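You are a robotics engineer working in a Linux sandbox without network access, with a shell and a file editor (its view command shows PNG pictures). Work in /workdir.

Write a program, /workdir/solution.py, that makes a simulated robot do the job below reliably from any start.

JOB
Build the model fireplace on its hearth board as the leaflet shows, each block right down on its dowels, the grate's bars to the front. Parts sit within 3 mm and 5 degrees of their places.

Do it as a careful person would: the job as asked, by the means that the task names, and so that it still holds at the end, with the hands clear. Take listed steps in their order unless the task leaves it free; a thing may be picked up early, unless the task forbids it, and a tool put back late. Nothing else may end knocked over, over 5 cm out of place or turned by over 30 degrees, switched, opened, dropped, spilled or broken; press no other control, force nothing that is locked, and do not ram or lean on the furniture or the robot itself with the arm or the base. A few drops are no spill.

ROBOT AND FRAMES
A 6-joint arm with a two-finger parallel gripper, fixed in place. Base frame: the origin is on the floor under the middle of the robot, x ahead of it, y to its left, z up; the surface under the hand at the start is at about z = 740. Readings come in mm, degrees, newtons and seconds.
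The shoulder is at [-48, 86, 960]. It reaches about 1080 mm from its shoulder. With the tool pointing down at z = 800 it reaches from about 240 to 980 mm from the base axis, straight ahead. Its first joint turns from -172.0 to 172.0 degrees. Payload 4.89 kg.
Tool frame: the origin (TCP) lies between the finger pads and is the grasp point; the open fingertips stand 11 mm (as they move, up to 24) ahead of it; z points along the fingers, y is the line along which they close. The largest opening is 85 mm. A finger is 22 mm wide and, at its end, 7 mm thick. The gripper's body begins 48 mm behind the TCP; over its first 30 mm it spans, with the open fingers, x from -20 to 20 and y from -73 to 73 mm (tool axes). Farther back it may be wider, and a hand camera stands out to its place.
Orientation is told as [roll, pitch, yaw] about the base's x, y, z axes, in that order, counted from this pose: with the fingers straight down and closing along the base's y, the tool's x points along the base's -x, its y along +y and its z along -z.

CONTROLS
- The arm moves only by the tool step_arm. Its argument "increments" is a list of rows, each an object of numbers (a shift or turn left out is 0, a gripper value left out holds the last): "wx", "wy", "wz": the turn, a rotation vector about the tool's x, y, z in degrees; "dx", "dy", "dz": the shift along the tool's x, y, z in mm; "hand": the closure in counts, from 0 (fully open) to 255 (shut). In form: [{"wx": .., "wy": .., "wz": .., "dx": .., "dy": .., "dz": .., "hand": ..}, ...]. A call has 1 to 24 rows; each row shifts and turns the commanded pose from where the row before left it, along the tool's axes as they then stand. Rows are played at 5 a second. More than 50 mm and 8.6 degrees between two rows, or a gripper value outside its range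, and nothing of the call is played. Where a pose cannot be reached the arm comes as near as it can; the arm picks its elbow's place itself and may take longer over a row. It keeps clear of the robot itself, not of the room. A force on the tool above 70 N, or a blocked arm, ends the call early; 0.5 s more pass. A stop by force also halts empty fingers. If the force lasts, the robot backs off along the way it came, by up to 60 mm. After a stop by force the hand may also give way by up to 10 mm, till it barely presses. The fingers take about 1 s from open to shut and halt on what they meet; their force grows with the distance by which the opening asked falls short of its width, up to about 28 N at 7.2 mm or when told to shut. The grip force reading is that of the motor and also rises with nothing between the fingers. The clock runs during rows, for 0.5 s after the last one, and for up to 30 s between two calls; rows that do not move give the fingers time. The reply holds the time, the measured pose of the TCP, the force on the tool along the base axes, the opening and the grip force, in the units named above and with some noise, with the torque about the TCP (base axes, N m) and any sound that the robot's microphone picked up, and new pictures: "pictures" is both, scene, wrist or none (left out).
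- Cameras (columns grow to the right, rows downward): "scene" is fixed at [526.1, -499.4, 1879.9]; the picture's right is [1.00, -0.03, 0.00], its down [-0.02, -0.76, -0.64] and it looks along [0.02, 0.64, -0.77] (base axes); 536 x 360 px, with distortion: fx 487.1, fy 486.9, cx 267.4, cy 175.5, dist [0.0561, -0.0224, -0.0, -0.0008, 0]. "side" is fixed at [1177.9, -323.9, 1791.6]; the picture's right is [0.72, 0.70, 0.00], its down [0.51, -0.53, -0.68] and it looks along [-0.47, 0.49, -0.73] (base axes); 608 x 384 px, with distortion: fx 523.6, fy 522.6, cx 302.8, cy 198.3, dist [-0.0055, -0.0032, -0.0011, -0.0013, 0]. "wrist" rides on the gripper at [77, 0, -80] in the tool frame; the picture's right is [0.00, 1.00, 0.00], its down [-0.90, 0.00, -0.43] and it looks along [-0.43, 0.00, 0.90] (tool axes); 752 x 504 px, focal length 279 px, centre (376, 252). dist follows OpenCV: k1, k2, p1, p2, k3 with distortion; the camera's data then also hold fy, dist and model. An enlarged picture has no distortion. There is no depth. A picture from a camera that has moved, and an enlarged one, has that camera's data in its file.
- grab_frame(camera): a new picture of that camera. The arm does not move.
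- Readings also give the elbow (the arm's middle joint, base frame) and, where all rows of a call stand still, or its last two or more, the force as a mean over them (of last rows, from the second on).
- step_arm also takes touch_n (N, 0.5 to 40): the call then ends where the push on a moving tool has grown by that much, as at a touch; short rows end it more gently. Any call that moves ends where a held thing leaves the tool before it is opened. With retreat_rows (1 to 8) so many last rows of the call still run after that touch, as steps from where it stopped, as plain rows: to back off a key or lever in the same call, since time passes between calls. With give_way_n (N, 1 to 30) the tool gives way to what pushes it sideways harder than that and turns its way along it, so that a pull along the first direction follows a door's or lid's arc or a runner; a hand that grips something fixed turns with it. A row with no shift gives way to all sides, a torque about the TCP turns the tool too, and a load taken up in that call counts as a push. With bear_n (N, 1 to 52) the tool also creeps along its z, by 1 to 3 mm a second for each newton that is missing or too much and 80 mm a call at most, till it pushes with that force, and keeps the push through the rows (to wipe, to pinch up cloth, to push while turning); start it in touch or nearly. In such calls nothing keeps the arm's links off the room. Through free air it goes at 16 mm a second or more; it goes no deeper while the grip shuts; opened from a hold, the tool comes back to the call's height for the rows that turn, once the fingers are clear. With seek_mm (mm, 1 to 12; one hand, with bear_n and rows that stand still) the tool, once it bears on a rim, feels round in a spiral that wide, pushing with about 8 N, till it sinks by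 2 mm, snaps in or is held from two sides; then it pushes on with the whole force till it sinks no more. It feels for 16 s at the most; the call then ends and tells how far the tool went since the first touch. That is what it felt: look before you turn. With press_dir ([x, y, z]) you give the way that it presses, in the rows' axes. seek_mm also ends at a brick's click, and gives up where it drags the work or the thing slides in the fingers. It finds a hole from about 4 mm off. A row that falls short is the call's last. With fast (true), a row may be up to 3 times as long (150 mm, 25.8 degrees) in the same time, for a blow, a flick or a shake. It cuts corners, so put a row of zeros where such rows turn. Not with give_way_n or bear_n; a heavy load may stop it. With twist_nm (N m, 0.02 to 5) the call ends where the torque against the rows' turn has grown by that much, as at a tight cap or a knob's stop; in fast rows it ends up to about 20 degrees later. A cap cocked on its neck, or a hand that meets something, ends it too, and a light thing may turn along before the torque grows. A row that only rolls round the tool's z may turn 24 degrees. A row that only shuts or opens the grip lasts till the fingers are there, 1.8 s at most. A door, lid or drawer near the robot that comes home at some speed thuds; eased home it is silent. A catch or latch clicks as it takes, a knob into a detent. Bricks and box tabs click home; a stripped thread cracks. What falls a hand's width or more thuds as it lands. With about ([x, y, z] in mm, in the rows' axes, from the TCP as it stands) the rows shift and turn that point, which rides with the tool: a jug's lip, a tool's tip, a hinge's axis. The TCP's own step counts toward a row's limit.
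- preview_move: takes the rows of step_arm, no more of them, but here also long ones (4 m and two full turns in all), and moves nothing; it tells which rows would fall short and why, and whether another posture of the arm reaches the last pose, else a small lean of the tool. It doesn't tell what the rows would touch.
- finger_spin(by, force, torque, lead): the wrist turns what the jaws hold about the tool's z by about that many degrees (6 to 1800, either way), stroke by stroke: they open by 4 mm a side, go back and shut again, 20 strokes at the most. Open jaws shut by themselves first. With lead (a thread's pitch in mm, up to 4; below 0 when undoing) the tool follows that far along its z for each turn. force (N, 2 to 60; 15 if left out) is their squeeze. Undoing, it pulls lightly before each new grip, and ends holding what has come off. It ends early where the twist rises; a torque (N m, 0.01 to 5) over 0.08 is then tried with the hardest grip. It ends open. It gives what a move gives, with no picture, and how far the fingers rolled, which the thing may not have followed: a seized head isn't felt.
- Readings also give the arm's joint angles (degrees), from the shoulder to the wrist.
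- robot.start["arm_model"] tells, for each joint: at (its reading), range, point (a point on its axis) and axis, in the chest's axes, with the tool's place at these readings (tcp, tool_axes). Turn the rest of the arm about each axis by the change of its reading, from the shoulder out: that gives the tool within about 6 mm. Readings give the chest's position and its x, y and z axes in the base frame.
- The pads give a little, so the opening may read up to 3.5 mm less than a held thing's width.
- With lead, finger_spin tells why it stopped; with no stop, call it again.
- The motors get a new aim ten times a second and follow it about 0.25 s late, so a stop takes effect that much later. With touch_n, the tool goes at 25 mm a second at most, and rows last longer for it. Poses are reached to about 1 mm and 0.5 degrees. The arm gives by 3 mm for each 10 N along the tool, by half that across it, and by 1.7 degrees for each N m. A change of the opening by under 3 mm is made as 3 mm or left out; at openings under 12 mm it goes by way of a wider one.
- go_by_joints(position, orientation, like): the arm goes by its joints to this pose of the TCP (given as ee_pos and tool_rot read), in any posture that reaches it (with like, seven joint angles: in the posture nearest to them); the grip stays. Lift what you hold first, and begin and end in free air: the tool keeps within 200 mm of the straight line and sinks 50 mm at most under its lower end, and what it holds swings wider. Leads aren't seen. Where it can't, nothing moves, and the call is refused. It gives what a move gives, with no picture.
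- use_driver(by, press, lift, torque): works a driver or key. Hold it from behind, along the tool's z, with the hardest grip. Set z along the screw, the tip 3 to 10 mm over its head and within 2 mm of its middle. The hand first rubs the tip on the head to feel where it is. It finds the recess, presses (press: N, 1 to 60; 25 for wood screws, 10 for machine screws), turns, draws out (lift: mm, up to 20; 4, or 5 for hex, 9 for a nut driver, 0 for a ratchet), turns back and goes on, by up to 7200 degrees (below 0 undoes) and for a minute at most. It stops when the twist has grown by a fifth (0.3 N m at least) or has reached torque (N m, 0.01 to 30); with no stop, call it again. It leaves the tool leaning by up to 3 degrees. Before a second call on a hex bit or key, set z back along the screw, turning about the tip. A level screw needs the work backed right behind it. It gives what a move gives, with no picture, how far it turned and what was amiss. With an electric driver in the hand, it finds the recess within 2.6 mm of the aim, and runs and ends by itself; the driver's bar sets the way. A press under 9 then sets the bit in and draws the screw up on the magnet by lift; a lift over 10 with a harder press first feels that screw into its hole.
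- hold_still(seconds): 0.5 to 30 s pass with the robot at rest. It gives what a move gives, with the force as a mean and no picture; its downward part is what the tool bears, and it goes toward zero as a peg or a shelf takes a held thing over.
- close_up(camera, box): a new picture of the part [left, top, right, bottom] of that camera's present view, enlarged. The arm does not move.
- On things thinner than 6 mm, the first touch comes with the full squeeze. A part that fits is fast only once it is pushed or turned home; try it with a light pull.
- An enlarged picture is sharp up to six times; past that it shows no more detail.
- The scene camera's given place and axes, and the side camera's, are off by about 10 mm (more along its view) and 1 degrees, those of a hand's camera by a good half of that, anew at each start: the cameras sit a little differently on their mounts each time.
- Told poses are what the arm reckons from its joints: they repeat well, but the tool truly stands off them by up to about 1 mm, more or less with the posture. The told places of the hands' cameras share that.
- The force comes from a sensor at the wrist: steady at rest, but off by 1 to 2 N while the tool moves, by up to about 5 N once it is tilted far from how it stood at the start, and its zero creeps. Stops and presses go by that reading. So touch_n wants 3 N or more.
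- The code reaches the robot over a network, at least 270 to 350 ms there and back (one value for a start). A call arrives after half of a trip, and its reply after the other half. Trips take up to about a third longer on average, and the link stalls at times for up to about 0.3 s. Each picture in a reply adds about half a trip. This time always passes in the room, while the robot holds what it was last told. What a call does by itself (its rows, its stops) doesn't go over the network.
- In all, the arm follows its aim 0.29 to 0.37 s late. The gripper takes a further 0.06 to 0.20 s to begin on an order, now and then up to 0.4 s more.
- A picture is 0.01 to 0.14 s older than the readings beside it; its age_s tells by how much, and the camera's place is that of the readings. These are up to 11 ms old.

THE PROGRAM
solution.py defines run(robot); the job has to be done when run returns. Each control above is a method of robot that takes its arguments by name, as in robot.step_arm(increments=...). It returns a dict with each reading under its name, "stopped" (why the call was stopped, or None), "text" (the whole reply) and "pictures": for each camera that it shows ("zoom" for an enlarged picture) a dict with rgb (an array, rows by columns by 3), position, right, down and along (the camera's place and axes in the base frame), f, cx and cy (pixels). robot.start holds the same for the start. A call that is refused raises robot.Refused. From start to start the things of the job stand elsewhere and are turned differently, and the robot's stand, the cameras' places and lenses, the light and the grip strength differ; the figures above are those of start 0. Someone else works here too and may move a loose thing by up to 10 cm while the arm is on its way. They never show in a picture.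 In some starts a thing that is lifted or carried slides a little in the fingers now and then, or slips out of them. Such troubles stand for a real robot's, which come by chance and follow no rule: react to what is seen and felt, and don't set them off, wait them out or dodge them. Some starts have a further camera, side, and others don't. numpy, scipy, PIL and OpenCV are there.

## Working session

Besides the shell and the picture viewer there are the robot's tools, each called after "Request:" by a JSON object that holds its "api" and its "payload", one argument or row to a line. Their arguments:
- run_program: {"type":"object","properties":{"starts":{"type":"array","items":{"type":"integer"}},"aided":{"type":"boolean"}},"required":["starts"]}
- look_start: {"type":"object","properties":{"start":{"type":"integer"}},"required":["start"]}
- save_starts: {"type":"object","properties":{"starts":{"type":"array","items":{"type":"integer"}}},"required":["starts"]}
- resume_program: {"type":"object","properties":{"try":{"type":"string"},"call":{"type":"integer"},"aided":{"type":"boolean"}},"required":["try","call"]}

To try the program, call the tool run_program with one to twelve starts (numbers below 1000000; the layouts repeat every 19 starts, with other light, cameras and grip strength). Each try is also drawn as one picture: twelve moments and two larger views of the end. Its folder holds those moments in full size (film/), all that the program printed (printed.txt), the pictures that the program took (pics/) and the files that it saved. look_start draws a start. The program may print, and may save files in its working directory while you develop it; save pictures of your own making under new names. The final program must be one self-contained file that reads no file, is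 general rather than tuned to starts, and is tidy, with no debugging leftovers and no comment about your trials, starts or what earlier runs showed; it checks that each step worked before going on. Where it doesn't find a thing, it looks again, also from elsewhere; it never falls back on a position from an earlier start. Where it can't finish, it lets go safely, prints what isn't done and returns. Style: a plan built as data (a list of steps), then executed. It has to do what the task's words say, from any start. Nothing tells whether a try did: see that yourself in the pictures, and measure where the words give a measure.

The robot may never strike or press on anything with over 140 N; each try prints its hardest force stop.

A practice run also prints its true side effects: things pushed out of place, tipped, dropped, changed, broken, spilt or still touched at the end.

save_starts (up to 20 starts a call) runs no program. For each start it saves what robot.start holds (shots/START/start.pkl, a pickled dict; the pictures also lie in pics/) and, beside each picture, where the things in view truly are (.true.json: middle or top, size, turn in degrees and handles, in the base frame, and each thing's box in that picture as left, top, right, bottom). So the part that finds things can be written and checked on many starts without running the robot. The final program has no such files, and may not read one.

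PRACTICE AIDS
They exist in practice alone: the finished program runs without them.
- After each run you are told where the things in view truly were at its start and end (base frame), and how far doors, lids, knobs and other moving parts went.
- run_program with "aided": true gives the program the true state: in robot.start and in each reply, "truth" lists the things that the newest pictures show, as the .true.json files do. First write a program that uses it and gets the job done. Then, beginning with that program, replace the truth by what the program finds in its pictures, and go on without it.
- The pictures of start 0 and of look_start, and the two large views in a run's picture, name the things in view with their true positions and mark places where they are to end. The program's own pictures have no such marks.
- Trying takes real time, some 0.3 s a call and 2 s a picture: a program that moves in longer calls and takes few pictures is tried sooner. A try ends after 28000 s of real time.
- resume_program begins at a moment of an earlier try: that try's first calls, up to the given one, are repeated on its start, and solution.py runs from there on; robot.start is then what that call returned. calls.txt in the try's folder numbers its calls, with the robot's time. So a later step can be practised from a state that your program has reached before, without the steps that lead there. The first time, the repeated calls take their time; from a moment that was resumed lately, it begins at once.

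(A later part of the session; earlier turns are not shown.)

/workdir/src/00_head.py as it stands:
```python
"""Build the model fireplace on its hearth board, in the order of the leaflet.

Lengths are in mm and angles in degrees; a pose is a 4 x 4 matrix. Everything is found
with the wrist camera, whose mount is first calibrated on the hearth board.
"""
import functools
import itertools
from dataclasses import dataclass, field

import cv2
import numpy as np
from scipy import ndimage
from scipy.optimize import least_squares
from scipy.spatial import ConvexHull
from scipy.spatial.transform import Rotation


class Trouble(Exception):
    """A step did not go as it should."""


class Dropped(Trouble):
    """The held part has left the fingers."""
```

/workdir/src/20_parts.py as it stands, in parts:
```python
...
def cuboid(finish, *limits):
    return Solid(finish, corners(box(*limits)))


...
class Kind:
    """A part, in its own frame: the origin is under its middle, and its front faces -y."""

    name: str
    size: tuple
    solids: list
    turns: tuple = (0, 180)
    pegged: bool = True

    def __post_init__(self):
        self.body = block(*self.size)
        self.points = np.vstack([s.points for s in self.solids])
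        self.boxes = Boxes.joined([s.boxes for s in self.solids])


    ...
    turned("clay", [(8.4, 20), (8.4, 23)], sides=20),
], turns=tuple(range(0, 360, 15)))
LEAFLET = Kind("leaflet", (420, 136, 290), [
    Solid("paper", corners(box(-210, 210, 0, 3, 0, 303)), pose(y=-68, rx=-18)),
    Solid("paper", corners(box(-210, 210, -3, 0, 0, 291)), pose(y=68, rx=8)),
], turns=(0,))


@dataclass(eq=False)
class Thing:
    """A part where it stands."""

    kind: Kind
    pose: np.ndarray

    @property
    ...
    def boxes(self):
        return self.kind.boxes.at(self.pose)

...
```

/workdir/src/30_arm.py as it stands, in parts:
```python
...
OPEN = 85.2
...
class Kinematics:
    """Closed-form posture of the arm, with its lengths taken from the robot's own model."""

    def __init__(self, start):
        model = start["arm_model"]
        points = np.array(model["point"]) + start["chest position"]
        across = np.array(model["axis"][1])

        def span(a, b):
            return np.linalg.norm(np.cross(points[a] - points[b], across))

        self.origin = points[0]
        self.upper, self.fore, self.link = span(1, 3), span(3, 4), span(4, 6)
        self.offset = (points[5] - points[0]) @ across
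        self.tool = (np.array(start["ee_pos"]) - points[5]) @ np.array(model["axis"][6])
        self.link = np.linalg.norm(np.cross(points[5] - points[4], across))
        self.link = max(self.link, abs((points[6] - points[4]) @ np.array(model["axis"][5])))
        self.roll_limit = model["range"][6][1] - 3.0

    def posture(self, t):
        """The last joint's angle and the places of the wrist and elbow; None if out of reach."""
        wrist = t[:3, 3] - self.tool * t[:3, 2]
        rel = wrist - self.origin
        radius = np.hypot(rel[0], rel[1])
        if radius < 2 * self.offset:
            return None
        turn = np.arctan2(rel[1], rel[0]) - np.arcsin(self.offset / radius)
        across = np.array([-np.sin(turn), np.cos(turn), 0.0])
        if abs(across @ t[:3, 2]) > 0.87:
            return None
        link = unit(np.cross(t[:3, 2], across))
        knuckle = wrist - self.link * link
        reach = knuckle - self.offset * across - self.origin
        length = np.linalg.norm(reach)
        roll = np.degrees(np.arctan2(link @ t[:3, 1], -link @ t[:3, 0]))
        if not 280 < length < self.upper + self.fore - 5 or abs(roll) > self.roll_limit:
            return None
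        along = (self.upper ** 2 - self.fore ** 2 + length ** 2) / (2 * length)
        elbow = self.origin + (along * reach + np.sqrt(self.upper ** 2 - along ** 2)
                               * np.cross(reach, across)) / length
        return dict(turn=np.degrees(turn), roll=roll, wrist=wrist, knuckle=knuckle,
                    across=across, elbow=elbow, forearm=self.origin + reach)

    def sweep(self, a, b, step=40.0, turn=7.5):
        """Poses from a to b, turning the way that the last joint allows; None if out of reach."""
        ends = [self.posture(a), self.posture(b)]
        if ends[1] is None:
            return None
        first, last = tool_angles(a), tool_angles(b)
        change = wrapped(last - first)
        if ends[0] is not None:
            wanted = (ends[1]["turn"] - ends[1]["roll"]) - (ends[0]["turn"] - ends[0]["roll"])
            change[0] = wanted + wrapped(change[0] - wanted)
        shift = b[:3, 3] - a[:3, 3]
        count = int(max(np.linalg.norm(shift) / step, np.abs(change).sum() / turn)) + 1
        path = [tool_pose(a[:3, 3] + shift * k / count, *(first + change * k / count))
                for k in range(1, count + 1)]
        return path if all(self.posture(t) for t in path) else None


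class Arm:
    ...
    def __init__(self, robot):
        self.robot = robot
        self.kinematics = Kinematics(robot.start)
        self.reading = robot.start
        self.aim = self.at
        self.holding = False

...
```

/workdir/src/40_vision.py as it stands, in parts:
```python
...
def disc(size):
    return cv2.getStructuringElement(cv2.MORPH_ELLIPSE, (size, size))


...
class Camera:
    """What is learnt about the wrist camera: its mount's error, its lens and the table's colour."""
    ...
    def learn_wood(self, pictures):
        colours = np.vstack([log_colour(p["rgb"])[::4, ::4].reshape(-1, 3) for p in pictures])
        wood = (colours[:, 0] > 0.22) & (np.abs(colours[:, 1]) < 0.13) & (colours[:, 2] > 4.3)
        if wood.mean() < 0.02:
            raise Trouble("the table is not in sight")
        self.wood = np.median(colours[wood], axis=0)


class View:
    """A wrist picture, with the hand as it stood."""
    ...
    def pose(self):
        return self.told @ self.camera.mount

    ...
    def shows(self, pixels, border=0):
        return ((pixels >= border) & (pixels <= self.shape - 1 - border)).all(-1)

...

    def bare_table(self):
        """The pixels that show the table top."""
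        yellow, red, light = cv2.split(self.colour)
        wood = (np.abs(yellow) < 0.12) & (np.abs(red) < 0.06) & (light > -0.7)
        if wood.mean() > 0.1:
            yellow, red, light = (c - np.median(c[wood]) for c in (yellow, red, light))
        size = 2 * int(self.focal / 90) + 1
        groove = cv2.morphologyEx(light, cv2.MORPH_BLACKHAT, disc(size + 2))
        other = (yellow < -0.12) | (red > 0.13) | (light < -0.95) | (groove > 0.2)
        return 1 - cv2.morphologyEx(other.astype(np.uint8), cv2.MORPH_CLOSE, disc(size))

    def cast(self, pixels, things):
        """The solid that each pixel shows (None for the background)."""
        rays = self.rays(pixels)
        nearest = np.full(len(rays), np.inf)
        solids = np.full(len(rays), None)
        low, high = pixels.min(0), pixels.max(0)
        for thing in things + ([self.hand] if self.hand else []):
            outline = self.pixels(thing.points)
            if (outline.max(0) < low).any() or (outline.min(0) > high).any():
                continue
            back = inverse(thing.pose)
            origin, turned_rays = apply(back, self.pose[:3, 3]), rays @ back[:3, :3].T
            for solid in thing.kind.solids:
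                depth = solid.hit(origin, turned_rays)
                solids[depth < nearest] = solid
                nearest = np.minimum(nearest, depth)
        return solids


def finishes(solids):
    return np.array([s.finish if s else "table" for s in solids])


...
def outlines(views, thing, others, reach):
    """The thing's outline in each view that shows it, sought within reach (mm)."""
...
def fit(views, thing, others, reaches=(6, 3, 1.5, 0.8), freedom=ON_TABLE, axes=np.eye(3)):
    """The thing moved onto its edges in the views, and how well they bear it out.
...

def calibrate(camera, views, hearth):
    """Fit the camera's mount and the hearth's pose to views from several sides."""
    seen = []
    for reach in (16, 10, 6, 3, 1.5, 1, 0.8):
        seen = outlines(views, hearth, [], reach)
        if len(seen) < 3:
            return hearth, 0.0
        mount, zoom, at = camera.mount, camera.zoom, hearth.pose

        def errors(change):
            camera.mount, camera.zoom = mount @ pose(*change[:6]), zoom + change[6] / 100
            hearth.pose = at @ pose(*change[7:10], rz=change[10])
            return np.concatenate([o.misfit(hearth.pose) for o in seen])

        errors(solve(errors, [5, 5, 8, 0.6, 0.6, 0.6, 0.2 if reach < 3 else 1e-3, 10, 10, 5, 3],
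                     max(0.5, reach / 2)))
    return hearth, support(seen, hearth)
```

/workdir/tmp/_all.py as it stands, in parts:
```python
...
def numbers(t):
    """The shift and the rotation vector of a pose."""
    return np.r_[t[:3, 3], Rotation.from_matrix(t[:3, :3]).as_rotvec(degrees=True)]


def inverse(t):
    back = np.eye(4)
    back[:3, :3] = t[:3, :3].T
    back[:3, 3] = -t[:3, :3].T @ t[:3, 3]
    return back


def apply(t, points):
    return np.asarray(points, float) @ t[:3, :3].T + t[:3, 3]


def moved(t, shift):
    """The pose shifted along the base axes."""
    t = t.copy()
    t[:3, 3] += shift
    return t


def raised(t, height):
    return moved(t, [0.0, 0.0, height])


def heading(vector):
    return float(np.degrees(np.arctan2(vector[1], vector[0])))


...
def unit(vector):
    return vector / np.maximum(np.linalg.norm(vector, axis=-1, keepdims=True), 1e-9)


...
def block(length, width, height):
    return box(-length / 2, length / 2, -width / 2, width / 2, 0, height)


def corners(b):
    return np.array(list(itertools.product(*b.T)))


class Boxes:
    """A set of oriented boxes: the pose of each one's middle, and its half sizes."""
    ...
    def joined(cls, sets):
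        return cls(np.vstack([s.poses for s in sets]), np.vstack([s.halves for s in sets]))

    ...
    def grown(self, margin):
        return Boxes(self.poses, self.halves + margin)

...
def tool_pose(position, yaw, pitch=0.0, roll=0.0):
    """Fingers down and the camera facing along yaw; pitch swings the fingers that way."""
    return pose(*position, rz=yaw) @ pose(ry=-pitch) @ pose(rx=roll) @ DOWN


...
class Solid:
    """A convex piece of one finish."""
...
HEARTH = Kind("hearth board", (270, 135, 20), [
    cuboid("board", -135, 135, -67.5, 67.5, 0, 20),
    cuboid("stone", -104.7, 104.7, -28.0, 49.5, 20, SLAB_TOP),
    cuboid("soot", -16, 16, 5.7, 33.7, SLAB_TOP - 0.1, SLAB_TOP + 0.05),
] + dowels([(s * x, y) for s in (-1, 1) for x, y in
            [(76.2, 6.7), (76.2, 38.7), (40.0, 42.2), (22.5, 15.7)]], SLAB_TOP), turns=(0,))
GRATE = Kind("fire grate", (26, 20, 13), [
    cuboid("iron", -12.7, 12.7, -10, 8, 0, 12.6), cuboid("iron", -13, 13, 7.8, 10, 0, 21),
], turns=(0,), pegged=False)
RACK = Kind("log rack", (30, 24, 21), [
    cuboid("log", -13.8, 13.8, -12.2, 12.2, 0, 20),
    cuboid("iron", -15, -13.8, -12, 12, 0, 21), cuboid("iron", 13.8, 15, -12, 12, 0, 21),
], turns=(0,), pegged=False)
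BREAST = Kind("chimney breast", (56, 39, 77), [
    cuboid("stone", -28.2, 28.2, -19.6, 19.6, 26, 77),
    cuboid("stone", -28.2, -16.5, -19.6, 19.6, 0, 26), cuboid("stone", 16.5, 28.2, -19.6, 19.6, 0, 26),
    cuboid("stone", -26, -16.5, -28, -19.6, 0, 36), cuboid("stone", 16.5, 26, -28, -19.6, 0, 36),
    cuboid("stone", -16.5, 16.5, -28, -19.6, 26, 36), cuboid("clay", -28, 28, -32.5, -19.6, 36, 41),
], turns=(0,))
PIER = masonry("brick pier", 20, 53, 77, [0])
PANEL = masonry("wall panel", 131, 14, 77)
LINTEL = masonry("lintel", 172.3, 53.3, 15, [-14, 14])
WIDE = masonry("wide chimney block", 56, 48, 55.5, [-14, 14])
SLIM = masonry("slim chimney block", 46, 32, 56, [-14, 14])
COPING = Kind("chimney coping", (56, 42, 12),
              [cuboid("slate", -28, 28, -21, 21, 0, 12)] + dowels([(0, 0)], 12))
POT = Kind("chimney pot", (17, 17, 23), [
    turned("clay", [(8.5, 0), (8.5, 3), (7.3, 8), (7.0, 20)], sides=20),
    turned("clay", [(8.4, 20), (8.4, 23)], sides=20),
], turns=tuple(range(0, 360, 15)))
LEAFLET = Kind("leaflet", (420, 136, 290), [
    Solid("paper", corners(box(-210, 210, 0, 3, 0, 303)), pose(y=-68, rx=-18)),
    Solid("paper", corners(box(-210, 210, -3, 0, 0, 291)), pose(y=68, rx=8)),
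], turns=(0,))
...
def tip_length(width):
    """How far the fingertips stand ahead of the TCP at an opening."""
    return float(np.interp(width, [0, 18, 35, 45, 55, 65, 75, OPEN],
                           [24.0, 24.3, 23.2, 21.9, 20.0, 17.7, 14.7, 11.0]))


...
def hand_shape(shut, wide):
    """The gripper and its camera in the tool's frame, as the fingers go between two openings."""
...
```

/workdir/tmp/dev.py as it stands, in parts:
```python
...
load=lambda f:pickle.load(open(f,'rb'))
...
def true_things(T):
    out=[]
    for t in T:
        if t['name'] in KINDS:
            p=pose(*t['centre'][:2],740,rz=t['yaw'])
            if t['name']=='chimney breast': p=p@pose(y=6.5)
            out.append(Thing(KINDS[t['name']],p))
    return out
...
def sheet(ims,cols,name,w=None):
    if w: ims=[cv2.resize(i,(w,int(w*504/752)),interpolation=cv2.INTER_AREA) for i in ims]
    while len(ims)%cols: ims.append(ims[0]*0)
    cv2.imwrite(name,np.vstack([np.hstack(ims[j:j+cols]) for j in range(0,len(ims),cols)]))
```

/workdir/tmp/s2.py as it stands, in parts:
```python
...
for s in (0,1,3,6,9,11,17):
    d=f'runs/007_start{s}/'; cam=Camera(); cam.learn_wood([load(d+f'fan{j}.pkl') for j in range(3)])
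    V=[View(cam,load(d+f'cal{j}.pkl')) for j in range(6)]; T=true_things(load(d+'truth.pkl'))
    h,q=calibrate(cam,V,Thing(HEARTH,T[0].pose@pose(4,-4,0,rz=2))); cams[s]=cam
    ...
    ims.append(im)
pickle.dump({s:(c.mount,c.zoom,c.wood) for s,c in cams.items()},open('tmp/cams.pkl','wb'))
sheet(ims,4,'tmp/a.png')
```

View /workdir/tmp/a.png

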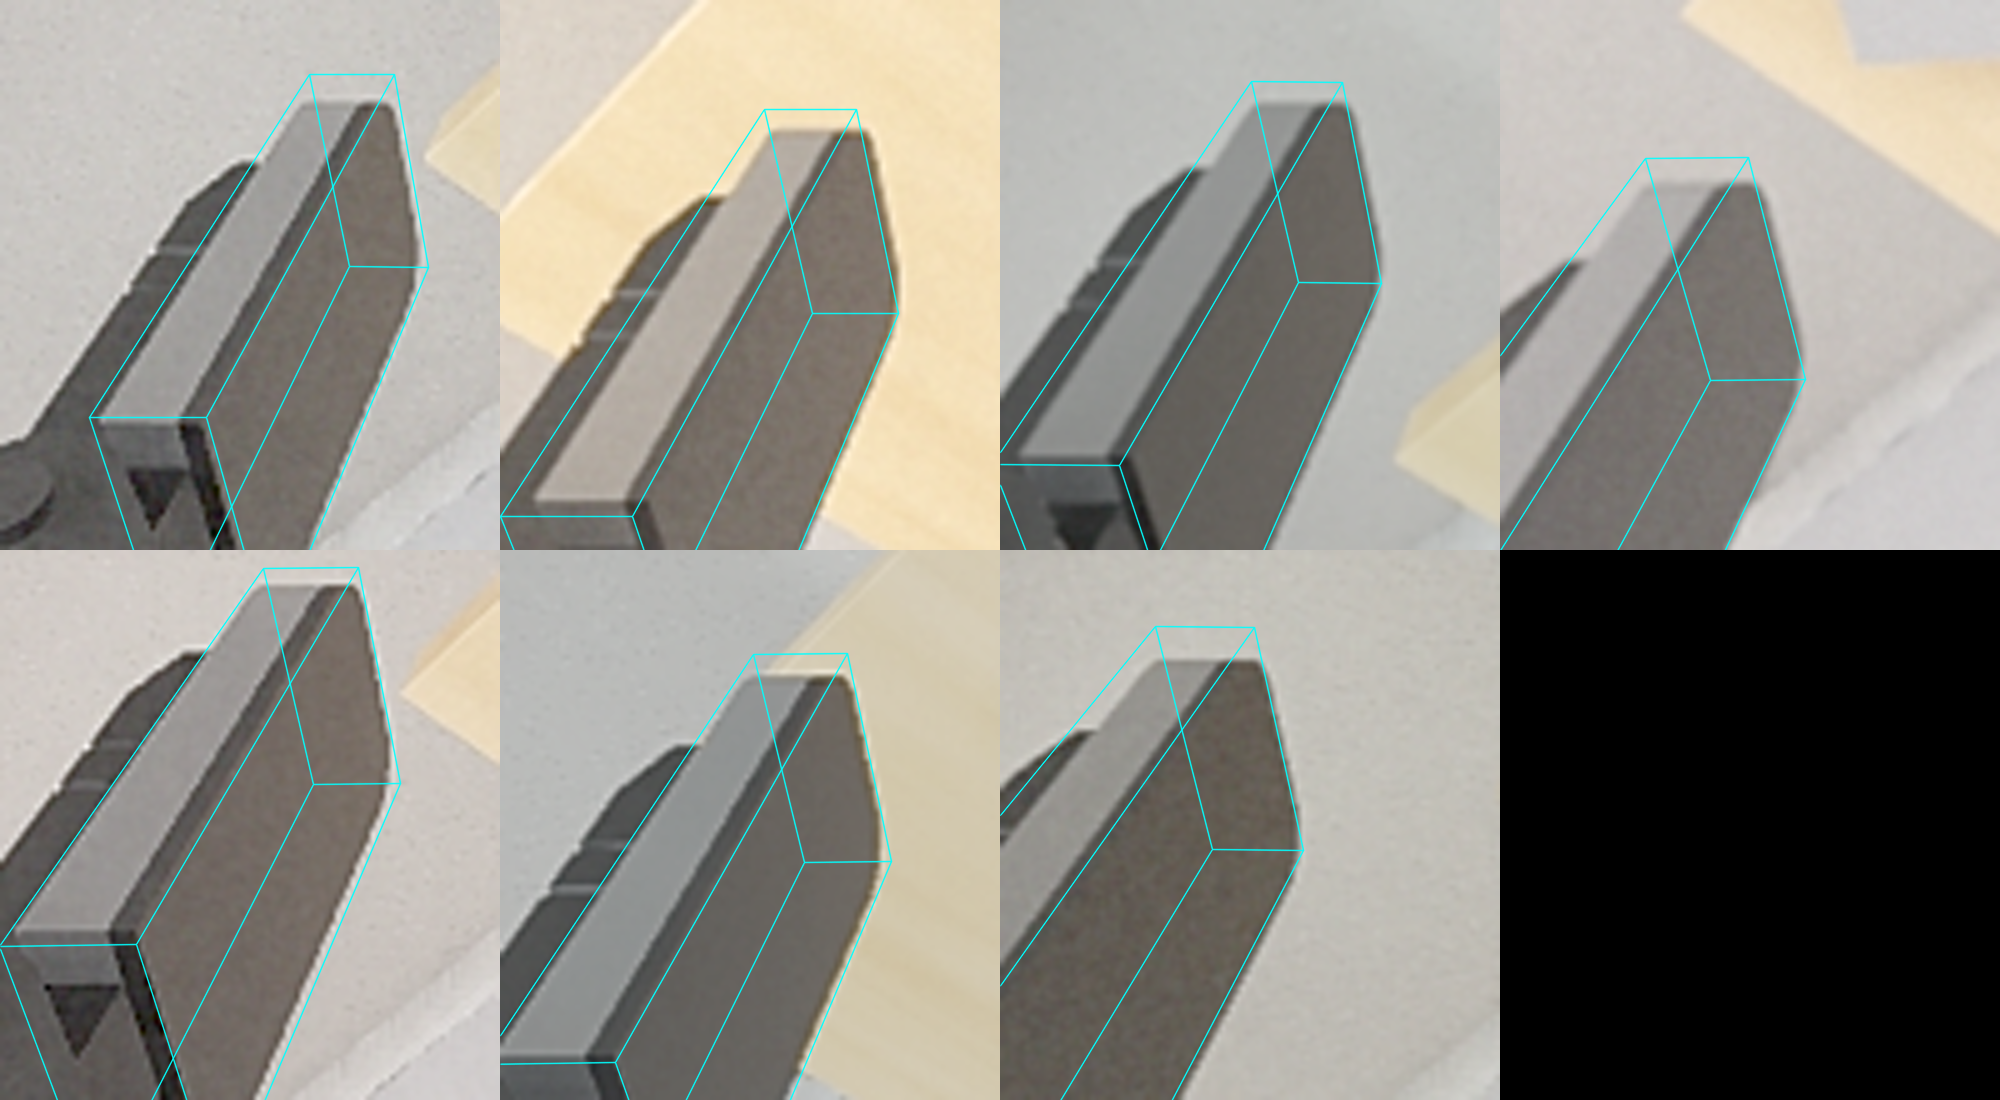

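```bash
cd /workdir && python3 - <<'E'
s=open('src/30_arm.py').read()
a=s.index('    def __init__(self, start):'); b=s.index('    def sweep(')
s=s[:a]+'''    def __init__(self, start):
        model = start["arm_model"]
        points, axes = np.array(model["point"]) + start["chest position"], np.array(model["axis"])
        self.origin = points[0]
        self.upper, self.fore, self.link = (np.linalg.norm(np.cross(points[a] - points[b], axes[1]))
                                            for a, b in [(1, 3), (3, 4), (4, 6)])
        self.link = (points[6] - points[5]) @ -axes[5]
        self.offset = (points[5] - points[0]) @ axes[1]
        self.tool = (np.array(start["ee_pos"]) - points[5]) @ axes[6]
        self.roll_limit = model["range"][6][1] - 3.0

    def posture(self, t):
        """The first and last joints' angles and the places of the others; None if out of reach."""
        wrist = t[:3, 3] - self.tool * t[:3, 2]
        rel = wrist - self.origin
        radius = np.hypot(rel[0], rel[1])
        if radius < 2 * self.offset:
            return None
        turn = np.arctan2(rel[1], rel[0]) - np.arcsin(self.offset / radius)
        across = np.array([-np.sin(turn), np.cos(turn), 0.0])
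        if abs(across @ t[:3, 2]) > 0.87:
            return None
        link = unit(np.cross(t[:3, 2], across))
        reach = wrist - self.link * link - self.offset * across - self.origin
        length = np.linalg.norm(reach)
        roll = np.degrees(np.arctan2(link @ t[:3, 1], -link @ t[:3, 0]))
        if not 280 < length < self.upper + self.fore - 5 or abs(roll) > self.roll_limit:
            return None
        along = (self.upper ** 2 - self.fore ** 2 + length ** 2) / (2 * length)
        elbow = (along * reach + np.sqrt(self.upper ** 2 - along ** 2) * np.cross(reach, across)) / length
        return dict(turn=np.degrees(turn), roll=roll, across=across, joints=[
            self.origin + elbow, self.origin + reach, wrist - self.link * link, wrist])

    def links(self, t):
        """Boxes round the forearm and the wrist; None if the pose is out of reach."""
        posture = self.posture(t)
        if posture is None:
            return None
        poses, halves = np.tile(np.eye(4), (3, 1, 1)), np.full((3, 3), 58.0)
        for k, (a, b) in enumerate(itertools.pairwise(posture["joints"])):
            along = unit(b - a)
            side = unit(np.cross(along, posture["across"] if k != 1 else [0, 0, 1]))
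            poses[k, :3] = np.stack([along, side, np.cross(along, side), (a + b) / 2], 1)
            halves[k, 0] += np.linalg.norm(b - a) / 2
        return Boxes(poses, halves)

'''+s[b:]
s=s.replace('''        self.upper, self.fore, self.link = (np.linalg.norm(np.cross(points[a] - points[b], axes[1]))
                                            for a, b in [(1, 3), (3, 4), (4, 6)])
''','''        self.upper, self.fore = (np.linalg.norm(np.cross(points[a] - points[b], axes[1]))
                                 for a, b in [(1, 3), (3, 4)])
''')
open('src/30_arm.py','w').write(s)
E
python3 --version
cat > tmp/s3.py <<'E'
exec(open('tmp/dev.py').read())
for i in range(19):
    st=load(f'shots/{i}/start.pkl'); k=Kinematics(st); print(i,np.array([k.upper,k.fore,k.link,k.offset,k.tool]),k.origin,st['ee_pos'],st['tool_rot'],st['arm_model']['range'][6])
E
python3 tmp/s3.py
```

```text
Python 3.13.15
0 [424.99 391.92 100.   133.98 241.94] [ 60.1   0.1 959.9] [305.0, 520.6, 1066.5] [0.0, 0.0, 0.1] [-175.0, 175.0]
1 [425.03 391.99 100.02 133.99 241.84] [ 60.   -0.1 959.9] [450.8, -94.9, 1038.7] [-0.1, -0.1, 0.0] [-175.0, 175.0]
2 [424.95 392.02 100.   134.01 241.9 ] [ 59.9  -0.1 959.9] [420.0, 428.4, 1095.0] [0.0, 0.1, 0.0] [-175.0, 175.0]
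3 [425.05 392.01 100.08 134.05 242.07] [ 60.1   0.  960. ] [628.4, 87.9, 991.9] [0.0, 0.0, 0.0] [-175.0, 175.0]
4 [425.03 392.02 100.03 134.   241.86] [ 59.9   0.1 959.9] [638.2, 72.0, 1023.6] [0.0, 0.1, -0.1] [-175.0, 175.0]
5 [425.   392.01 100.04 133.96 241.99] [ 60.1   0.  960. ] [513.4, 300.0, 1005.7] [0.1, 0.0, 0.1] [-175.0, 175.0]
6 [424.96 391.95 100.03 133.95 242.18] [ 60.2   0.1 960. ] [568.7, -49.8, 1077.2] [0.0, 0.0, 0.0] [-175.0, 175.0]
7 [425.01 392.05 100.02 134.03 241.78] [ 59.9  -0.1 959.9] [561.6, -235.9, 1006.0] [0.0, 0.0, 0.0] [-175.0, 175.0]
8 [424.99 391.93  99.95 133.95 242.09] [ 60.    0.1 960. ] [540.7, 147.5, 1027.9] [0.2, 0.0, 0.0] [-175.0, 175.0]
9 [424.99 392.03 100.03 133.97 241.87] [ 59.8   0.  960. ] [344.9, 392.5, 1087.1] [0.0, 0.0, 0.0] [-175.0, 175.0]
10 [425.02 391.96  99.99 133.97 241.94] [ 60.    0.1 960. ] [552.6, -149.0, 1018.9] [0.0, 0.0, 0.0] [-175.0, 175.0]
11 [424.98 391.97 100.07 133.98 241.89] [ 60.   -0.1 960. ] [584.9, -226.6, 1089.2] [0.0, 0.0, 0.1] [-175.0, 175.0]
12 [425.04 392.08 100.04 133.97 242.35] [ 60.1   0.  960. ] [539.8, 82.1, 1096.6] [0.0, 0.0, 0.0] [-175.0, 175.0]
13 [424.96 392.02 100.06 133.97 241.93] [ 60.   -0.1 959.9] [571.7, -105.3, 1059.6] [0.0, 0.0, 0.0] [-175.0, 175.0]
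14 [425.   391.95 100.03 134.01 242.05] [ 59.9   0.  960. ] [614.0, -120.1, 1011.5] [0.0, 0.0, 0.0] [-175.0, 175.0]
15 [425.   392.05  99.95 133.96 241.85] [ 60.   -0.1 959.9] [296.2, 372.5, 1068.0] [0.0, -0.1, 0.1] [-175.0, 175.0]
16 [424.94 391.98 100.01 133.97 242.01] [ 60.   -0.1 959.9] [482.6, -121.6, 1011.8] [-0.1, 0.0, 0.1] [-175.0, 175.0]
17 [425.02 391.97  99.96 133.99 242.28] [ 60.2   0.  960.2] [450.4, 341.0, 1079.1] [0.0, 0.0, 0.0] [-175.0, 175.0]
18 [424.98 391.98  99.99 134.04 241.78] [ 60.1  -0.1 960. ] [533.6, 169.9, 999.3] [0.0, 0.0, 0.0] [-175.0, 175.0]
```

```bash
cd /workdir && cat > src/50_room.py <<'E'
# ---------------------------------------------------------------- ways through the room

ROOM_TO_TRAVEL = 16.0


class Room:
    """What is known to stand where, and the ways of the hand through it."""

    def __init__(self, kinematics):
        self.kinematics = kinematics
        self.table = self.hearth = None
        self.fixtures, self.loose, self.built = [], [], {}

    def things(self, *without):
        known = [self.table, self.hearth] + self.fixtures + self.loose + list(self.built.values())
        return [t for t in known if t is not None and t not in without]

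    def obstacles(self, *without):
        return Boxes.joined([t.boxes.grown(t.kind.margin) for t in self.things(*without)])

    def clearance(self, path, shape, obstacles):
        """The least room round the arm and a shape in the tool's frame, over some poses."""
        links = [self.kinematics.links(t) for t in path]
        if None in links:
            return -np.inf
        return Boxes.joined(links + [shape.at(t) for t in path]).gap(obstacles)

    def hover(self, at, shape, obstacles):
        """How far the tool has to rise from a pose to be free to travel; None if it can't."""
        for height in range(20, 200, 10):
            room = self.clearance([raised(at, height)], shape, obstacles)
            if room >= ROOM_TO_TRAVEL:
                return height
            if room == -np.inf:
                break
        return None

    def detours(self, a, b):
        """Ways from a to b as lists of poses: low and straight ones first."""
        front = -self.table.pose[:3, 1]

        def lifted(t, height, back):
            inward = -unit(t[:3, 3] * [1, 1, 0])
            t = moved(t, front * back + [0, 0, max(height - t[2, 3], 0)])
            shifts = (moved(t, inward * pull) for pull in range(0, 200, 20))
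            return next((s for s in shifts if self.kinematics.posture(s)), t)

        yield [b]
        level = max(a[2, 3], b[2, 3])
        options = itertools.product((0, 30, 60, 100, 150, 210, 280), (0, 50, 110, 180))
        for up, back in sorted(options, key=lambda o: o[0] + 1.2 * o[1]):
            yield [lifted(a, level + up, back), lifted(b, level + up, back), b]
            if back:
                yield [lifted(a, level + up, 0), lifted(a, level + up, back),
                       lifted(b, level + up, back), lifted(b, level + up, 0), b]

    def route(self, a, b, shape):
        """A free path from a to b."""
        obstacles = self.obstacles()
        for wanted in (ROOM_TO_TRAVEL - 1, 8):
            least = min(wanted, *(self.clearance([t], shape, obstacles) - 0.5 for t in (a, b)))
            for stops in self.detours(a, b):
                path = []
                for first, last in zip([a] + stops, stops):
                    leg = self.kinematics.sweep(first, last, step=30)
                    if leg is None or self.clearance(leg, shape, obstacles) < least:
                        break
                    path += leg + [last]
                else:
                    return path
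        raise Trouble("there is no free way for the hand")


# ---------------------------------------------------------------- grasps

GRIP_PLAY, RELEASE_PLAY = 10, 7
PAD = np.array([(x, 0, -z) for x in np.linspace(-10, 10, 9) for z in np.linspace(1, 25, 11)])


@dataclass
class Grasp:
    """The tool's pose in a part's frame."""

    tool: np.ndarray
    width: float
    cost: float

    def hand(self, play=0):
        return hand_shape(round(self.width), round(self.width) + play)


@dataclass
class Move:
    """How a part is taken, where it is put down, and how high the hand hovers at each end."""

    grasp: Grasp
    target: np.ndarray
    lift: float
    drop: float


def grasps(part):
    """The ways to take a part as it stands, the firmest first."""
    kind, found = part.kind, []
    for turn, axis in itertools.product((0, 30, 60) if len(kind.turns) > 2 else (0,), range(3)):
        at, width = part.pose @ pose(rz=turn), kind.size[axis]
        if width > OPEN - 8 or abs(at[2, axis]) > 0.15:
            continue
        frame = pose(*part.middle, rz=heading(at[:3, axis]) - 90)
        half = apply(inverse(frame) @ at, corners(kind.body)).max(0)
        to_part = inverse(part.pose) @ frame
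        reach = int((half[0] - 9) // 8)
        lows = {max(2.2, 2 * half[2] - bite) - half[2] for bite in (26, 18, 12, 8)}
        for side, tilt in itertools.product((0, 180), (0, 10, -10, 20, -20, 32, -32, 45, -45, 55, -55)):
            slant = tool_pose((0, 0, 11 * abs(np.sin(np.radians(tilt)))), side, tilt)
            pad, tool = apply(slant, PAD), slant @ pose(z=-tip_length(width))
            for along, low in itertools.product(8.0 * np.arange(min(-reach, 0), max(reach, 0) + 1), lows):
                touching = (np.abs(pad[:, 0] + along) < half[0]) & (pad[:, 2] + low < half[2])
                if touching.mean() > 0.18:
                    lever = abs(pad[touching, 0].mean() + along)
                    cost = touching.mean() ** -0.5 + lever / 25 + abs(tilt) / 20 + (tilt / 40) ** 2
                    found.append(Grasp(to_part @ moved(tool, [along, 0, low]), width, cost))
    return sorted(found, key=lambda g: g.cost)


def approach(room, part, grasp, play):
    """The cost and the height of a straight way down to a part; None if there is none."""
    at, hand = part.pose @ grasp.tool, grasp.hand(play)
    if at[2, 2] > -0.5 or apply(at, hand.points)[:, 2].min() < room.table.pose[2, 3] + 2:
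        return None
    obstacles = room.obstacles(part, room.table)
    gap = room.clearance([at], hand.boxes, obstacles)
    if gap < 1.2:
        return None
    laden = Boxes.joined([hand.boxes, part.kind.boxes.at(inverse(grasp.tool))])
    heights = [room.hover(at, laden, room.obstacles(part)),
               room.hover(at, hand.boxes, Boxes.joined([obstacles, part.boxes]))]
    if None in heights:
        return None
    path = [raised(at, h) for h in range(15, max(heights), 15)]
    gap = min(gap, room.clearance(path, hand.boxes, obstacles))
    return (5 / min(gap, 14), max(heights)) if gap >= 1.2 else None


def plan_move(room, part, targets):
    """The best way to take a part and put it at one of the targets, given with their costs."""
    best, least = None, np.inf
    remaining = copy.copy(room)
    remaining.loose = [t for t in room.loose if t is not part]
    for grasp in grasps(part):
        if grasp.cost + 0.7 >= least:
            break
        if not room.kinematics.posture(part.pose @ grasp.tool):
            continue
        fingers = hand_shape(round(grasp.width) + 2, round(grasp.width) + GRIP_PLAY).boxes
        pick = fingers.at(grasp.tool).gap(part.kind.boxes) > 0 and approach(room, part, grasp, GRIP_PLAY)
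        for extra, target in targets if pick else []:
            cost = grasp.cost + pick[0] + extra
            put = cost + 0.35 < least and approach(remaining, Thing(part.kind, target), grasp, RELEASE_PLAY)
            if put and cost + put[0] < least:
                best, least = Move(grasp, target, pick[1], put[1]), cost + put[0]
    return best
E
python3 - <<'E'
s=open('/workdir/src/00_head.py').read()
s=s.replace('import functools','import copy\nimport functools')
open('/workdir/src/00_head.py','w').write(s)
s=open('/workdir/src/20_parts.py').read()
s=s.replace('''    pegged: bool = True
''','''    pegged: bool = True
    margin: float = 0.0
''')
s=s.replace('''pose(y=68, rx=8)),
], turns=(0,))
''','''pose(y=68, rx=8)),
], turns=(0,), margin=6.0)


def furniture(length, depth):
    """The table, with the walls behind it and beyond its ends; the origin is on its top."""
    x, y = length / 2, depth / 2
    return (Kind("table", (length, depth, 0), [cuboid("table", -x, x, -y, y, -25, 0)]),
            Kind("walls", (0, 0, 0), [cuboid("stone", -x - 300, x + 300, y + 5, y + 100, -100, 900)] + [
                cuboid("stone", a, a + 100, -y, y, -100, 900) for a in (x + 60, -x - 160)], margin=5.0))
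''')
s=s.replace('turns=tuple(range(0, 360, 15))','turns=tuple(range(0, 360, 30))')
open('/workdir/src/20_parts.py','w').write(s)
s=open('/workdir/src/40_vision.py').read()
s=s.replace('s.finish if s else "table"','s.finish if s else "stone"')
s=s.replace('def calibrate(camera, views, hearth):','def calibrate(camera, views, hearth, others):').replace('seen = outlines(views, hearth, [], reach)','seen = outlines(views, hearth, others, reach)')
open('/workdir/src/40_vision.py','w').write(s)
E
python3 - <<'E'
import json,glob
names={}
for i in range(19):
    for f in glob.glob(f'/workdir/shots/{i}/pics/*.true.json'):
        for t in json.load(open(f))['things']: names.setdefault(t['name'],set()).add(i)
print({k:len(v) for k,v in names.items()})
print([t for t in json.load(open('/workdir/shots/0/pics/000_scene.true.json'))['things']][14:])
E
```

```text
{'hearth board': 19, 'log rack': 19, 'brick pier': 19, 'fire grate': 19, 'chimney breast': 19, 'brick wall panel': 19, 'brick lintel': 19, 'wide chimney block': 19, 'slim chimney block': 19, 'chimney coping': 19, 'chimney pot': 19, 'leaflet': 8, 'door lever': 2, 'glue bottle': 1}
[{'name': 'door lever', 'centre': [-130.0, 609.0, 1021.0], 'handles': [[-96.0, 532.0, 1022.0]], 'moves': 'turns', 'axis': [0.71, -0.71, 0.0], 'pivot': [-88.0, 622.0, 1020.0], 'now': -0.0, 'shut_open': [0.0, 40.0]}]
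```

```bash
cd /workdir && cat > src/45_search.py <<'E'
# ---------------------------------------------------------------- finding things

SURE = 0.5


class Grid:
    """A level grid round a frame's origin, onto which pictures are laid at any height."""

    def __init__(self, frame, length, depth, cell):
        self.cell = cell
        self.shape = int(length / cell), int(depth / cell)
        self.frame = frame @ pose(-length / 2, -depth / 2)

    def lay(self, view, image, height=0.0, outside=0):
        seen = inverse(view.pose) @ raised(self.frame, height)
        focal = view.focal * view.camera.zoom
        lens = np.array([[focal, 0, view.centre[0]], [0, focal, view.centre[1]], [0, 0, 1]])
        warp = lens @ (seen[:3, [0, 1, 3]] * [self.cell, self.cell, 1])
        return cv2.warpPerspective(image.astype(np.uint8), warp, self.shape, borderValue=outside,
                                   flags=cv2.INTER_NEAREST | cv2.WARP_INVERSE_MAP)

    def place(self, column, row, turn):
        return self.frame @ pose(column * self.cell, row * self.cell, rz=turn)

    def outline(self, mask):
        """The pose, length and width of the least rectangle round a mask."""
        (column, row), (length, width), turn = cv2.minAreaRect(cv2.findNonZero(mask.astype(np.uint8)))
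        if length < width:
            length, width, turn = width, length, turn + 90
        return self.place(column, row, turn), (length + 1) * self.cell, (width + 1) * self.cell

    def rectangles(self, image, length, width, count, rim=0.0):
        """The poses at which a rectangle, or its rim alone, stands out best in a map."""
        reach = int((np.hypot(length, width) / 2 + 12) / self.cell)
        x, y = np.mgrid[-reach:reach + 1, -reach:reach + 1][::-1] * self.cell
        turns = np.arange(0, 180, np.clip(500 / length, 2, 15))
        scores = []
        for c, s in zip(np.cos(np.radians(turns)), np.sin(np.radians(turns))):
            out = np.maximum(np.abs(c * x + s * y) - length / 2, np.abs(c * y - s * x) - width / 2)
            inner, outer = (out < -1) & (out > -(rim or width)), (out > 2) & (out < 9)
            kernel = inner / inner.sum() - 0.6 * outer / outer.sum()
            scores.append(cv2.filter2D(image.astype(np.float32), -1, kernel.astype(np.float32),
                                       borderType=cv2.BORDER_CONSTANT))
        best, turn = np.max(scores, axis=0), turns[np.argmax(scores, axis=0)]
        for _ in range(count):
            _, score, _, (column, row) = cv2.minMaxLoc(best)
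            if score > 0.25:
                yield self.place(column, row, turn[row, column])
            cv2.circle(best, (column, row), int((width / 2 + 6) / self.cell), 0, -1)


def blobs(mask, least):
    """The connected pieces of a mask with at least so many cells, the largest first."""
    count, labels, stats, _ = cv2.connectedComponentsWithStats(mask.astype(np.uint8))
    areas = stats[:, cv2.CC_STAT_AREA]
    return [labels == k for k in sorted(range(1, count), key=lambda k: -areas[k]) if areas[k] >= least]


def find_table(views, height):
    """The table and the walls round it, from the wood that the views show."""
    grid = Grid(pose(400, 0, height), 2400, 2400, 4.0)
    votes = sum(grid.lay(view, view.bare_table) for view in views)
    pieces = blobs(cv2.morphologyEx(np.uint8(votes > 0), cv2.MORPH_OPEN, disc(7)), 1500)
    if not pieces:
        raise Trouble("the table is not in sight")
    at, length, depth = grid.outline(np.any(pieces, axis=0))
    if at[:3, 1] @ at[:3, 3] < 0:
        at = at @ pose(rz=180)
    return [Thing(kind, at) for kind in furniture(length, depth)]


def best_views(views, point, count):
    """The views that show a point most nearly from above."""
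    showing = [v for v in views if v.shows(v.pixels(point), 15)]
    return sorted(showing, key=lambda v: np.linalg.norm((v.pose[:3, 3] - point)[:2]))[:count]


def find_hearth(views, table):
    """The hearth board by its red rim, and its front by the slab that lies on it."""
    grid = Grid(table.pose, *table.kind.size[:2], 4.0)
    fits = []
    for view in views:
        rim = (view.colour[..., 1] > 0.06) & (view.colour[..., 0] > -0.05)
        for at in grid.rectangles(grid.lay(view, rim, HEARTH.size[2]), *HEARTH.size[:2], 1, rim=20):
            fits += [fit([view], Thing(HEARTH, at @ pose(rz=turn)), [table], (10, 6, 3, 1.5),
                         (10, 10, 8, 1, 1, 5)) for turn in (0, 180)]
    hearth, sure = max(fits, key=lambda f: f[1], default=(None, 0))
    if sure < SURE:
        return None
    return Thing(HEARTH, pose(*hearth.pose[:2, 3], table.pose[2, 3], rz=heading(hearth.pose[:, 0])))


class Survey:
    """What stands on the table, from the space that the views leave when the bare top is cut away."""

    def __init__(self, views, known):
        self.views, self.known = views, list(known)
        self.table = known[0]
        self.grid = Grid(self.table.pose, *self.table.kind.size[:2], 2.0)
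        self.heights = np.zeros(self.grid.shape[::-1])
        standing = np.ones(self.heights.shape, bool)
        bare = [cv2.erode(view.bare_table, disc(3)) for view in views]
        for height in itertools.chain(range(4, 88, 4), range(88, 200, 12)):
            for view, mask in zip(views, bare):
                standing &= self.grid.lay(view, mask, height) == 0
            self.heights[standing] = height

    def unexplained(self, height):
        """For each cell, how many views show something unknown at a height."""
        return sum(self.grid.lay(v, v.unexplained(self.known), height) for v in self.views)

    def find(self, kind, rests=(np.eye(4),)):
        """The best match for a part, lying in any of the given ways; None if there is none."""
        fits = []
        for rest in rests:
            body = apply(rest, corners(kind.body))
            rest = moved(rest, -np.r_[body.mean(0)[:2], body[:, 2].min()])
            length, width, height = np.ptp(body, axis=0)
            height = min(height, 60) if kind is LEAFLET else height
            solid = (self.heights >= height - 8) & (self.unexplained(height / 2) > 0)
            turns = (0,) if len(kind.turns) > 1 and rest[2, 2] > 0.9 else (0, 180)
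            if abs(length - width) < 8 and len(kind.turns) < 3:
                turns += tuple(turn + 90 for turn in turns)
            for at in self.grid.rectangles(solid, length, width, 3):
                views = best_views(self.views, at[:3, 3], 3)
                fits += [fit(views, Thing(kind, at @ pose(rz=turn) @ rest), self.known) for turn in turns]
        taken = Boxes.joined([t.boxes for t in self.known[1:]])
        for thing, sure in sorted(fits, key=lambda f: -f[1]):
            if sure > SURE and thing.boxes.gap(taken) > -4:
                thing.sure = sure
                self.known.append(thing)
                return thing
        return None

    def clutter(self):
        """Boxes round whatever else stands on the table."""
        unknown = np.uint8((self.heights > 0) & (self.unexplained(6) > 1))
        solids = []
        for blob in blobs(cv2.morphologyEx(unknown, cv2.MORPH_OPEN, disc(3)), 40):
            for low, high in [(0, 30), (30, 60), (60, 90), (90, 200)]:
                if (blob & (self.heights > low)).sum() > 20:
                    at, length, width = self.grid.outline(blob & (self.heights > low))
                    solids.append(Solid("stone", corners(block(length, width, high)), at))
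        return [Thing(Kind("clutter", (0, 0, 0), solids, margin=2.0), np.eye(4))] if solids else []
E
python3 - <<'E'
s=open('/workdir/src/40_vision.py').read()
s=s.replace('''    def bare_table(self):''','''    @functools.cached_property
    def bare_table(self):''')
s=s.replace('''    def cast(self, pixels, things):''','''    def silhouette(self, things):
        mask = np.zeros(self.shape[::-1], np.uint8)
        back = inverse(self.pose)
        for thing in things:
            for solid in thing.kind.solids:
                points = apply(back @ thing.pose, solid.points)
                near, far = points[points[:, 2] < 20], points[points[:, 2] >= 20]
                if len(far):
                    share = (20 - near[:, None, 2:]) / (far[:, 2:] - near[:, None, 2:])
                    cut = (near[:, None] + share * (far - near[:, None])).reshape(-1, 3)
                    pixels = self.pixels(apply(self.pose, np.vstack([far, cut])))
                    cv2.fillConvexPoly(mask, cv2.convexHull(pixels.round().astype(np.int32)), 1)
        return mask

    def unexplained(self, things):
        """The pixels that show neither the bare table, which comes first, nor any of the things."""
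        table, *others = things
        size = 2 * int(self.focal / 130) + 1
        known = cv2.dilate(self.silhouette(others + ([self.hand] if self.hand else [])), disc(size))
        return cv2.erode(self.silhouette([table]), disc(3 * size)) & (1 - known) & (1 - self.bare_table)

    def cast(self, pixels, things):''')
open('/workdir/src/40_vision.py','w').write(s)
E
cat > tmp/t2.py <<'E'
exec(open('tmp/dev.py').read())
cams=load('tmp/cams.pkl'); maps=[]
for s in map(int,sys.argv[1:]):
    t0=time.time()
    d=f'runs/007_start{s}/'; cam=Camera(zoom=.996); cam.learn_wood([load(d+f'fan{j}.pkl') for j in range(3)])
    mk=lambda n:(lambda p:View(cam,p,Thing(hand_shape(85,85),p['at'])))(load(d+n+'.pkl'))
    F=[mk(f'fan{j}') for j in range(3)]; S=[mk(f'sur{j}') for j in range(7)]; T=true_things(load(d+'truth.pkl'))
    table,walls=find_table(F,740); h=find_hearth(F,table)
    print('==',s,'table',numbers(table.pose)[[0,1,5]],np.array(table.kind.size),'hearth',numbers(inverse(T[0].pose)@h.pose)[[0,1,5]],round(time.time()-t0,1))
    h,q=calibrate(cam,F+S,h,[table]); 
    if s in cams: print('cal',round(q,2),numbers(inverse(cams[s][0])@cam.mount),numbers(inverse(T[0].pose)@h.pose))
    table,walls=find_table(F+S,h.pose[2,3]); print(numbers(table.pose)[[0,1,5]],np.array(table.kind.size),round(time.time()-t0,1))
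    sv=Survey(F+S,[table,walls,h]); out=[]
    for kind in [LEAFLET,PANEL,BREAST,PIER,PIER,WIDE,SLIM,LINTEL,COPING,RACK,RACK,GRATE,POT]:
        t=sv.find(kind)
        if t is None: out.append(kind.name+' MISSING'); continue
        e=[numbers(inverse(u.pose)@t.pose) for u in T if u.kind is kind]
        e=min(e,key=lambda v:np.hypot(*v[:2])) if e else np.zeros(6)
        a=0 if kind is POT else (e[5]+90)%180-90 if len(kind.turns)==2 else e[5]
        out.append(f'{kind.name.split()[-1]} {t.sure:.2f} {np.hypot(*e[:2]):.1f} {a:.0f}')
    print(' | '.join(out),round(time.time()-t0,1))
    im=cv2.applyColorMap(np.minimum(sv.heights*2,255).astype('u1'),cv2.COLORMAP_TURBO); im=cv2.resize(im,None,fx=1.6,fy=1.6,interpolation=cv2.INTER_NEAREST)
    for t in sv.known[2:]+sv.clutter():
        for so in t.kind.solids:
            cv2.polylines(im,[cv2.convexHull((apply(inverse(sv.grid.frame)@t.pose,so.points)[:,:2]*.8+.8).astype('i4'))],True,(255,0,255) if t.kind.name=='clutter' else (255,255,255),1)
    c=np.zeros((420,1000,3),'u1'); im=im[::-1][:420,:1000]; c[:im.shape[0],:im.shape[1]]=im; maps.append(c)
sheet(maps,2,'tmp/a.png')
E
python3 tmp/t2.py 0 1 3 6 7 9 11 17
```

```text
Traceback (most recent call last):
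  File "/workdir/tmp/t2.py", line 9, in <module>
    print('==',s,'table',numbers(table.pose)[[0,1,5]],np.array(table.kind.size),'hearth',numbers(inverse(T[0].pose)@h.pose)[[0,1,5]],round(time.time()-t0,1))
                                                                                                                    ^^^^^^
AttributeError: 'NoneType' object has no attribute 'pose'
```

```bash
cd /workdir && cat > tmp/s4.py <<'E'
exec(open('tmp/dev.py').read())
ims=[]
for s in (0,1,3):
    d=f'runs/007_start{s}/'; cam=Camera(zoom=.996); cam.learn_wood([load(d+f'fan{j}.pkl') for j in range(3)])
    P=[load(d+f'fan{j}.pkl') for j in range(3)]; F=[View(cam,p,Thing(hand_shape(85,85),p['at'])) for p in P]; T=true_things(load(d+'truth.pkl'))
    table,walls=find_table(F,740); print(numbers(table.pose),table.kind.size)
    grid = Grid(table.pose, *table.kind.size[:2], 4.0)
    for view,p in zip(F,P):
        rim = (view.colour[..., 1] > 0.06) & (view.colour[..., 0] > -0.05)
        im=p['rgb'][...,::-1].copy(); im[view.bare_table>0]//=2; im[rim]=(0,0,255); ims.append(im)
        for at in grid.rectangles(grid.lay(view, rim, HEARTH.size[2]), *HEARTH.size[:2], 1, rim=20):
            print(numbers(inverse(T[0].pose)@at),[fit([view], Thing(HEARTH, at @ pose(rz=turn)), [table], (10, 6, 3, 1.5),(10, 10, 8, 1, 1, 5))[1] for turn in (0, 180)])
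sheet(ims,3,'tmp/a.png',660)
E
python3 tmp/s4.py
```

```text
[578.53 404.08 740.     0.     0.   -45.27] (1201.371826171875, 477.95233154296875, 0)
[11.61 -9.48  0.    0.    0.    0.73] [0.0, 0.0]
[ 0.15 14.78  0.    0.    0.    0.73] [0.0, 0.0]
[-11.85  15.04   0.     0.     0.     4.73] [0.0, 0.0]
[645. 199. 740.   0.   0. -45.] (1200.424560546875, 473.5188903808594, 0)
[-2.26 18.43  0.    0.    0.    3.  ] [0.0, 0.0]
[-7.09  2.67  0.    0.    0.   -1.  ] [0.0, 0.0]
[-23.07   3.5    0.     0.     0.     1.  ] [0.0, 0.0]
[744. 360. 740.   0.   0. -45.] (1197.59619140625, 484.83258056640625, 0)
[-6.33 10.57  0.    0.    0.   -0.  ] [0.0, 0.0]
[-1.12  8.36  0.    0.    0.   -0.  ] [0.0, 0.0]
[9.29 3.94 0.   0.   0.   4.  ] [0.0, 0.0]
```

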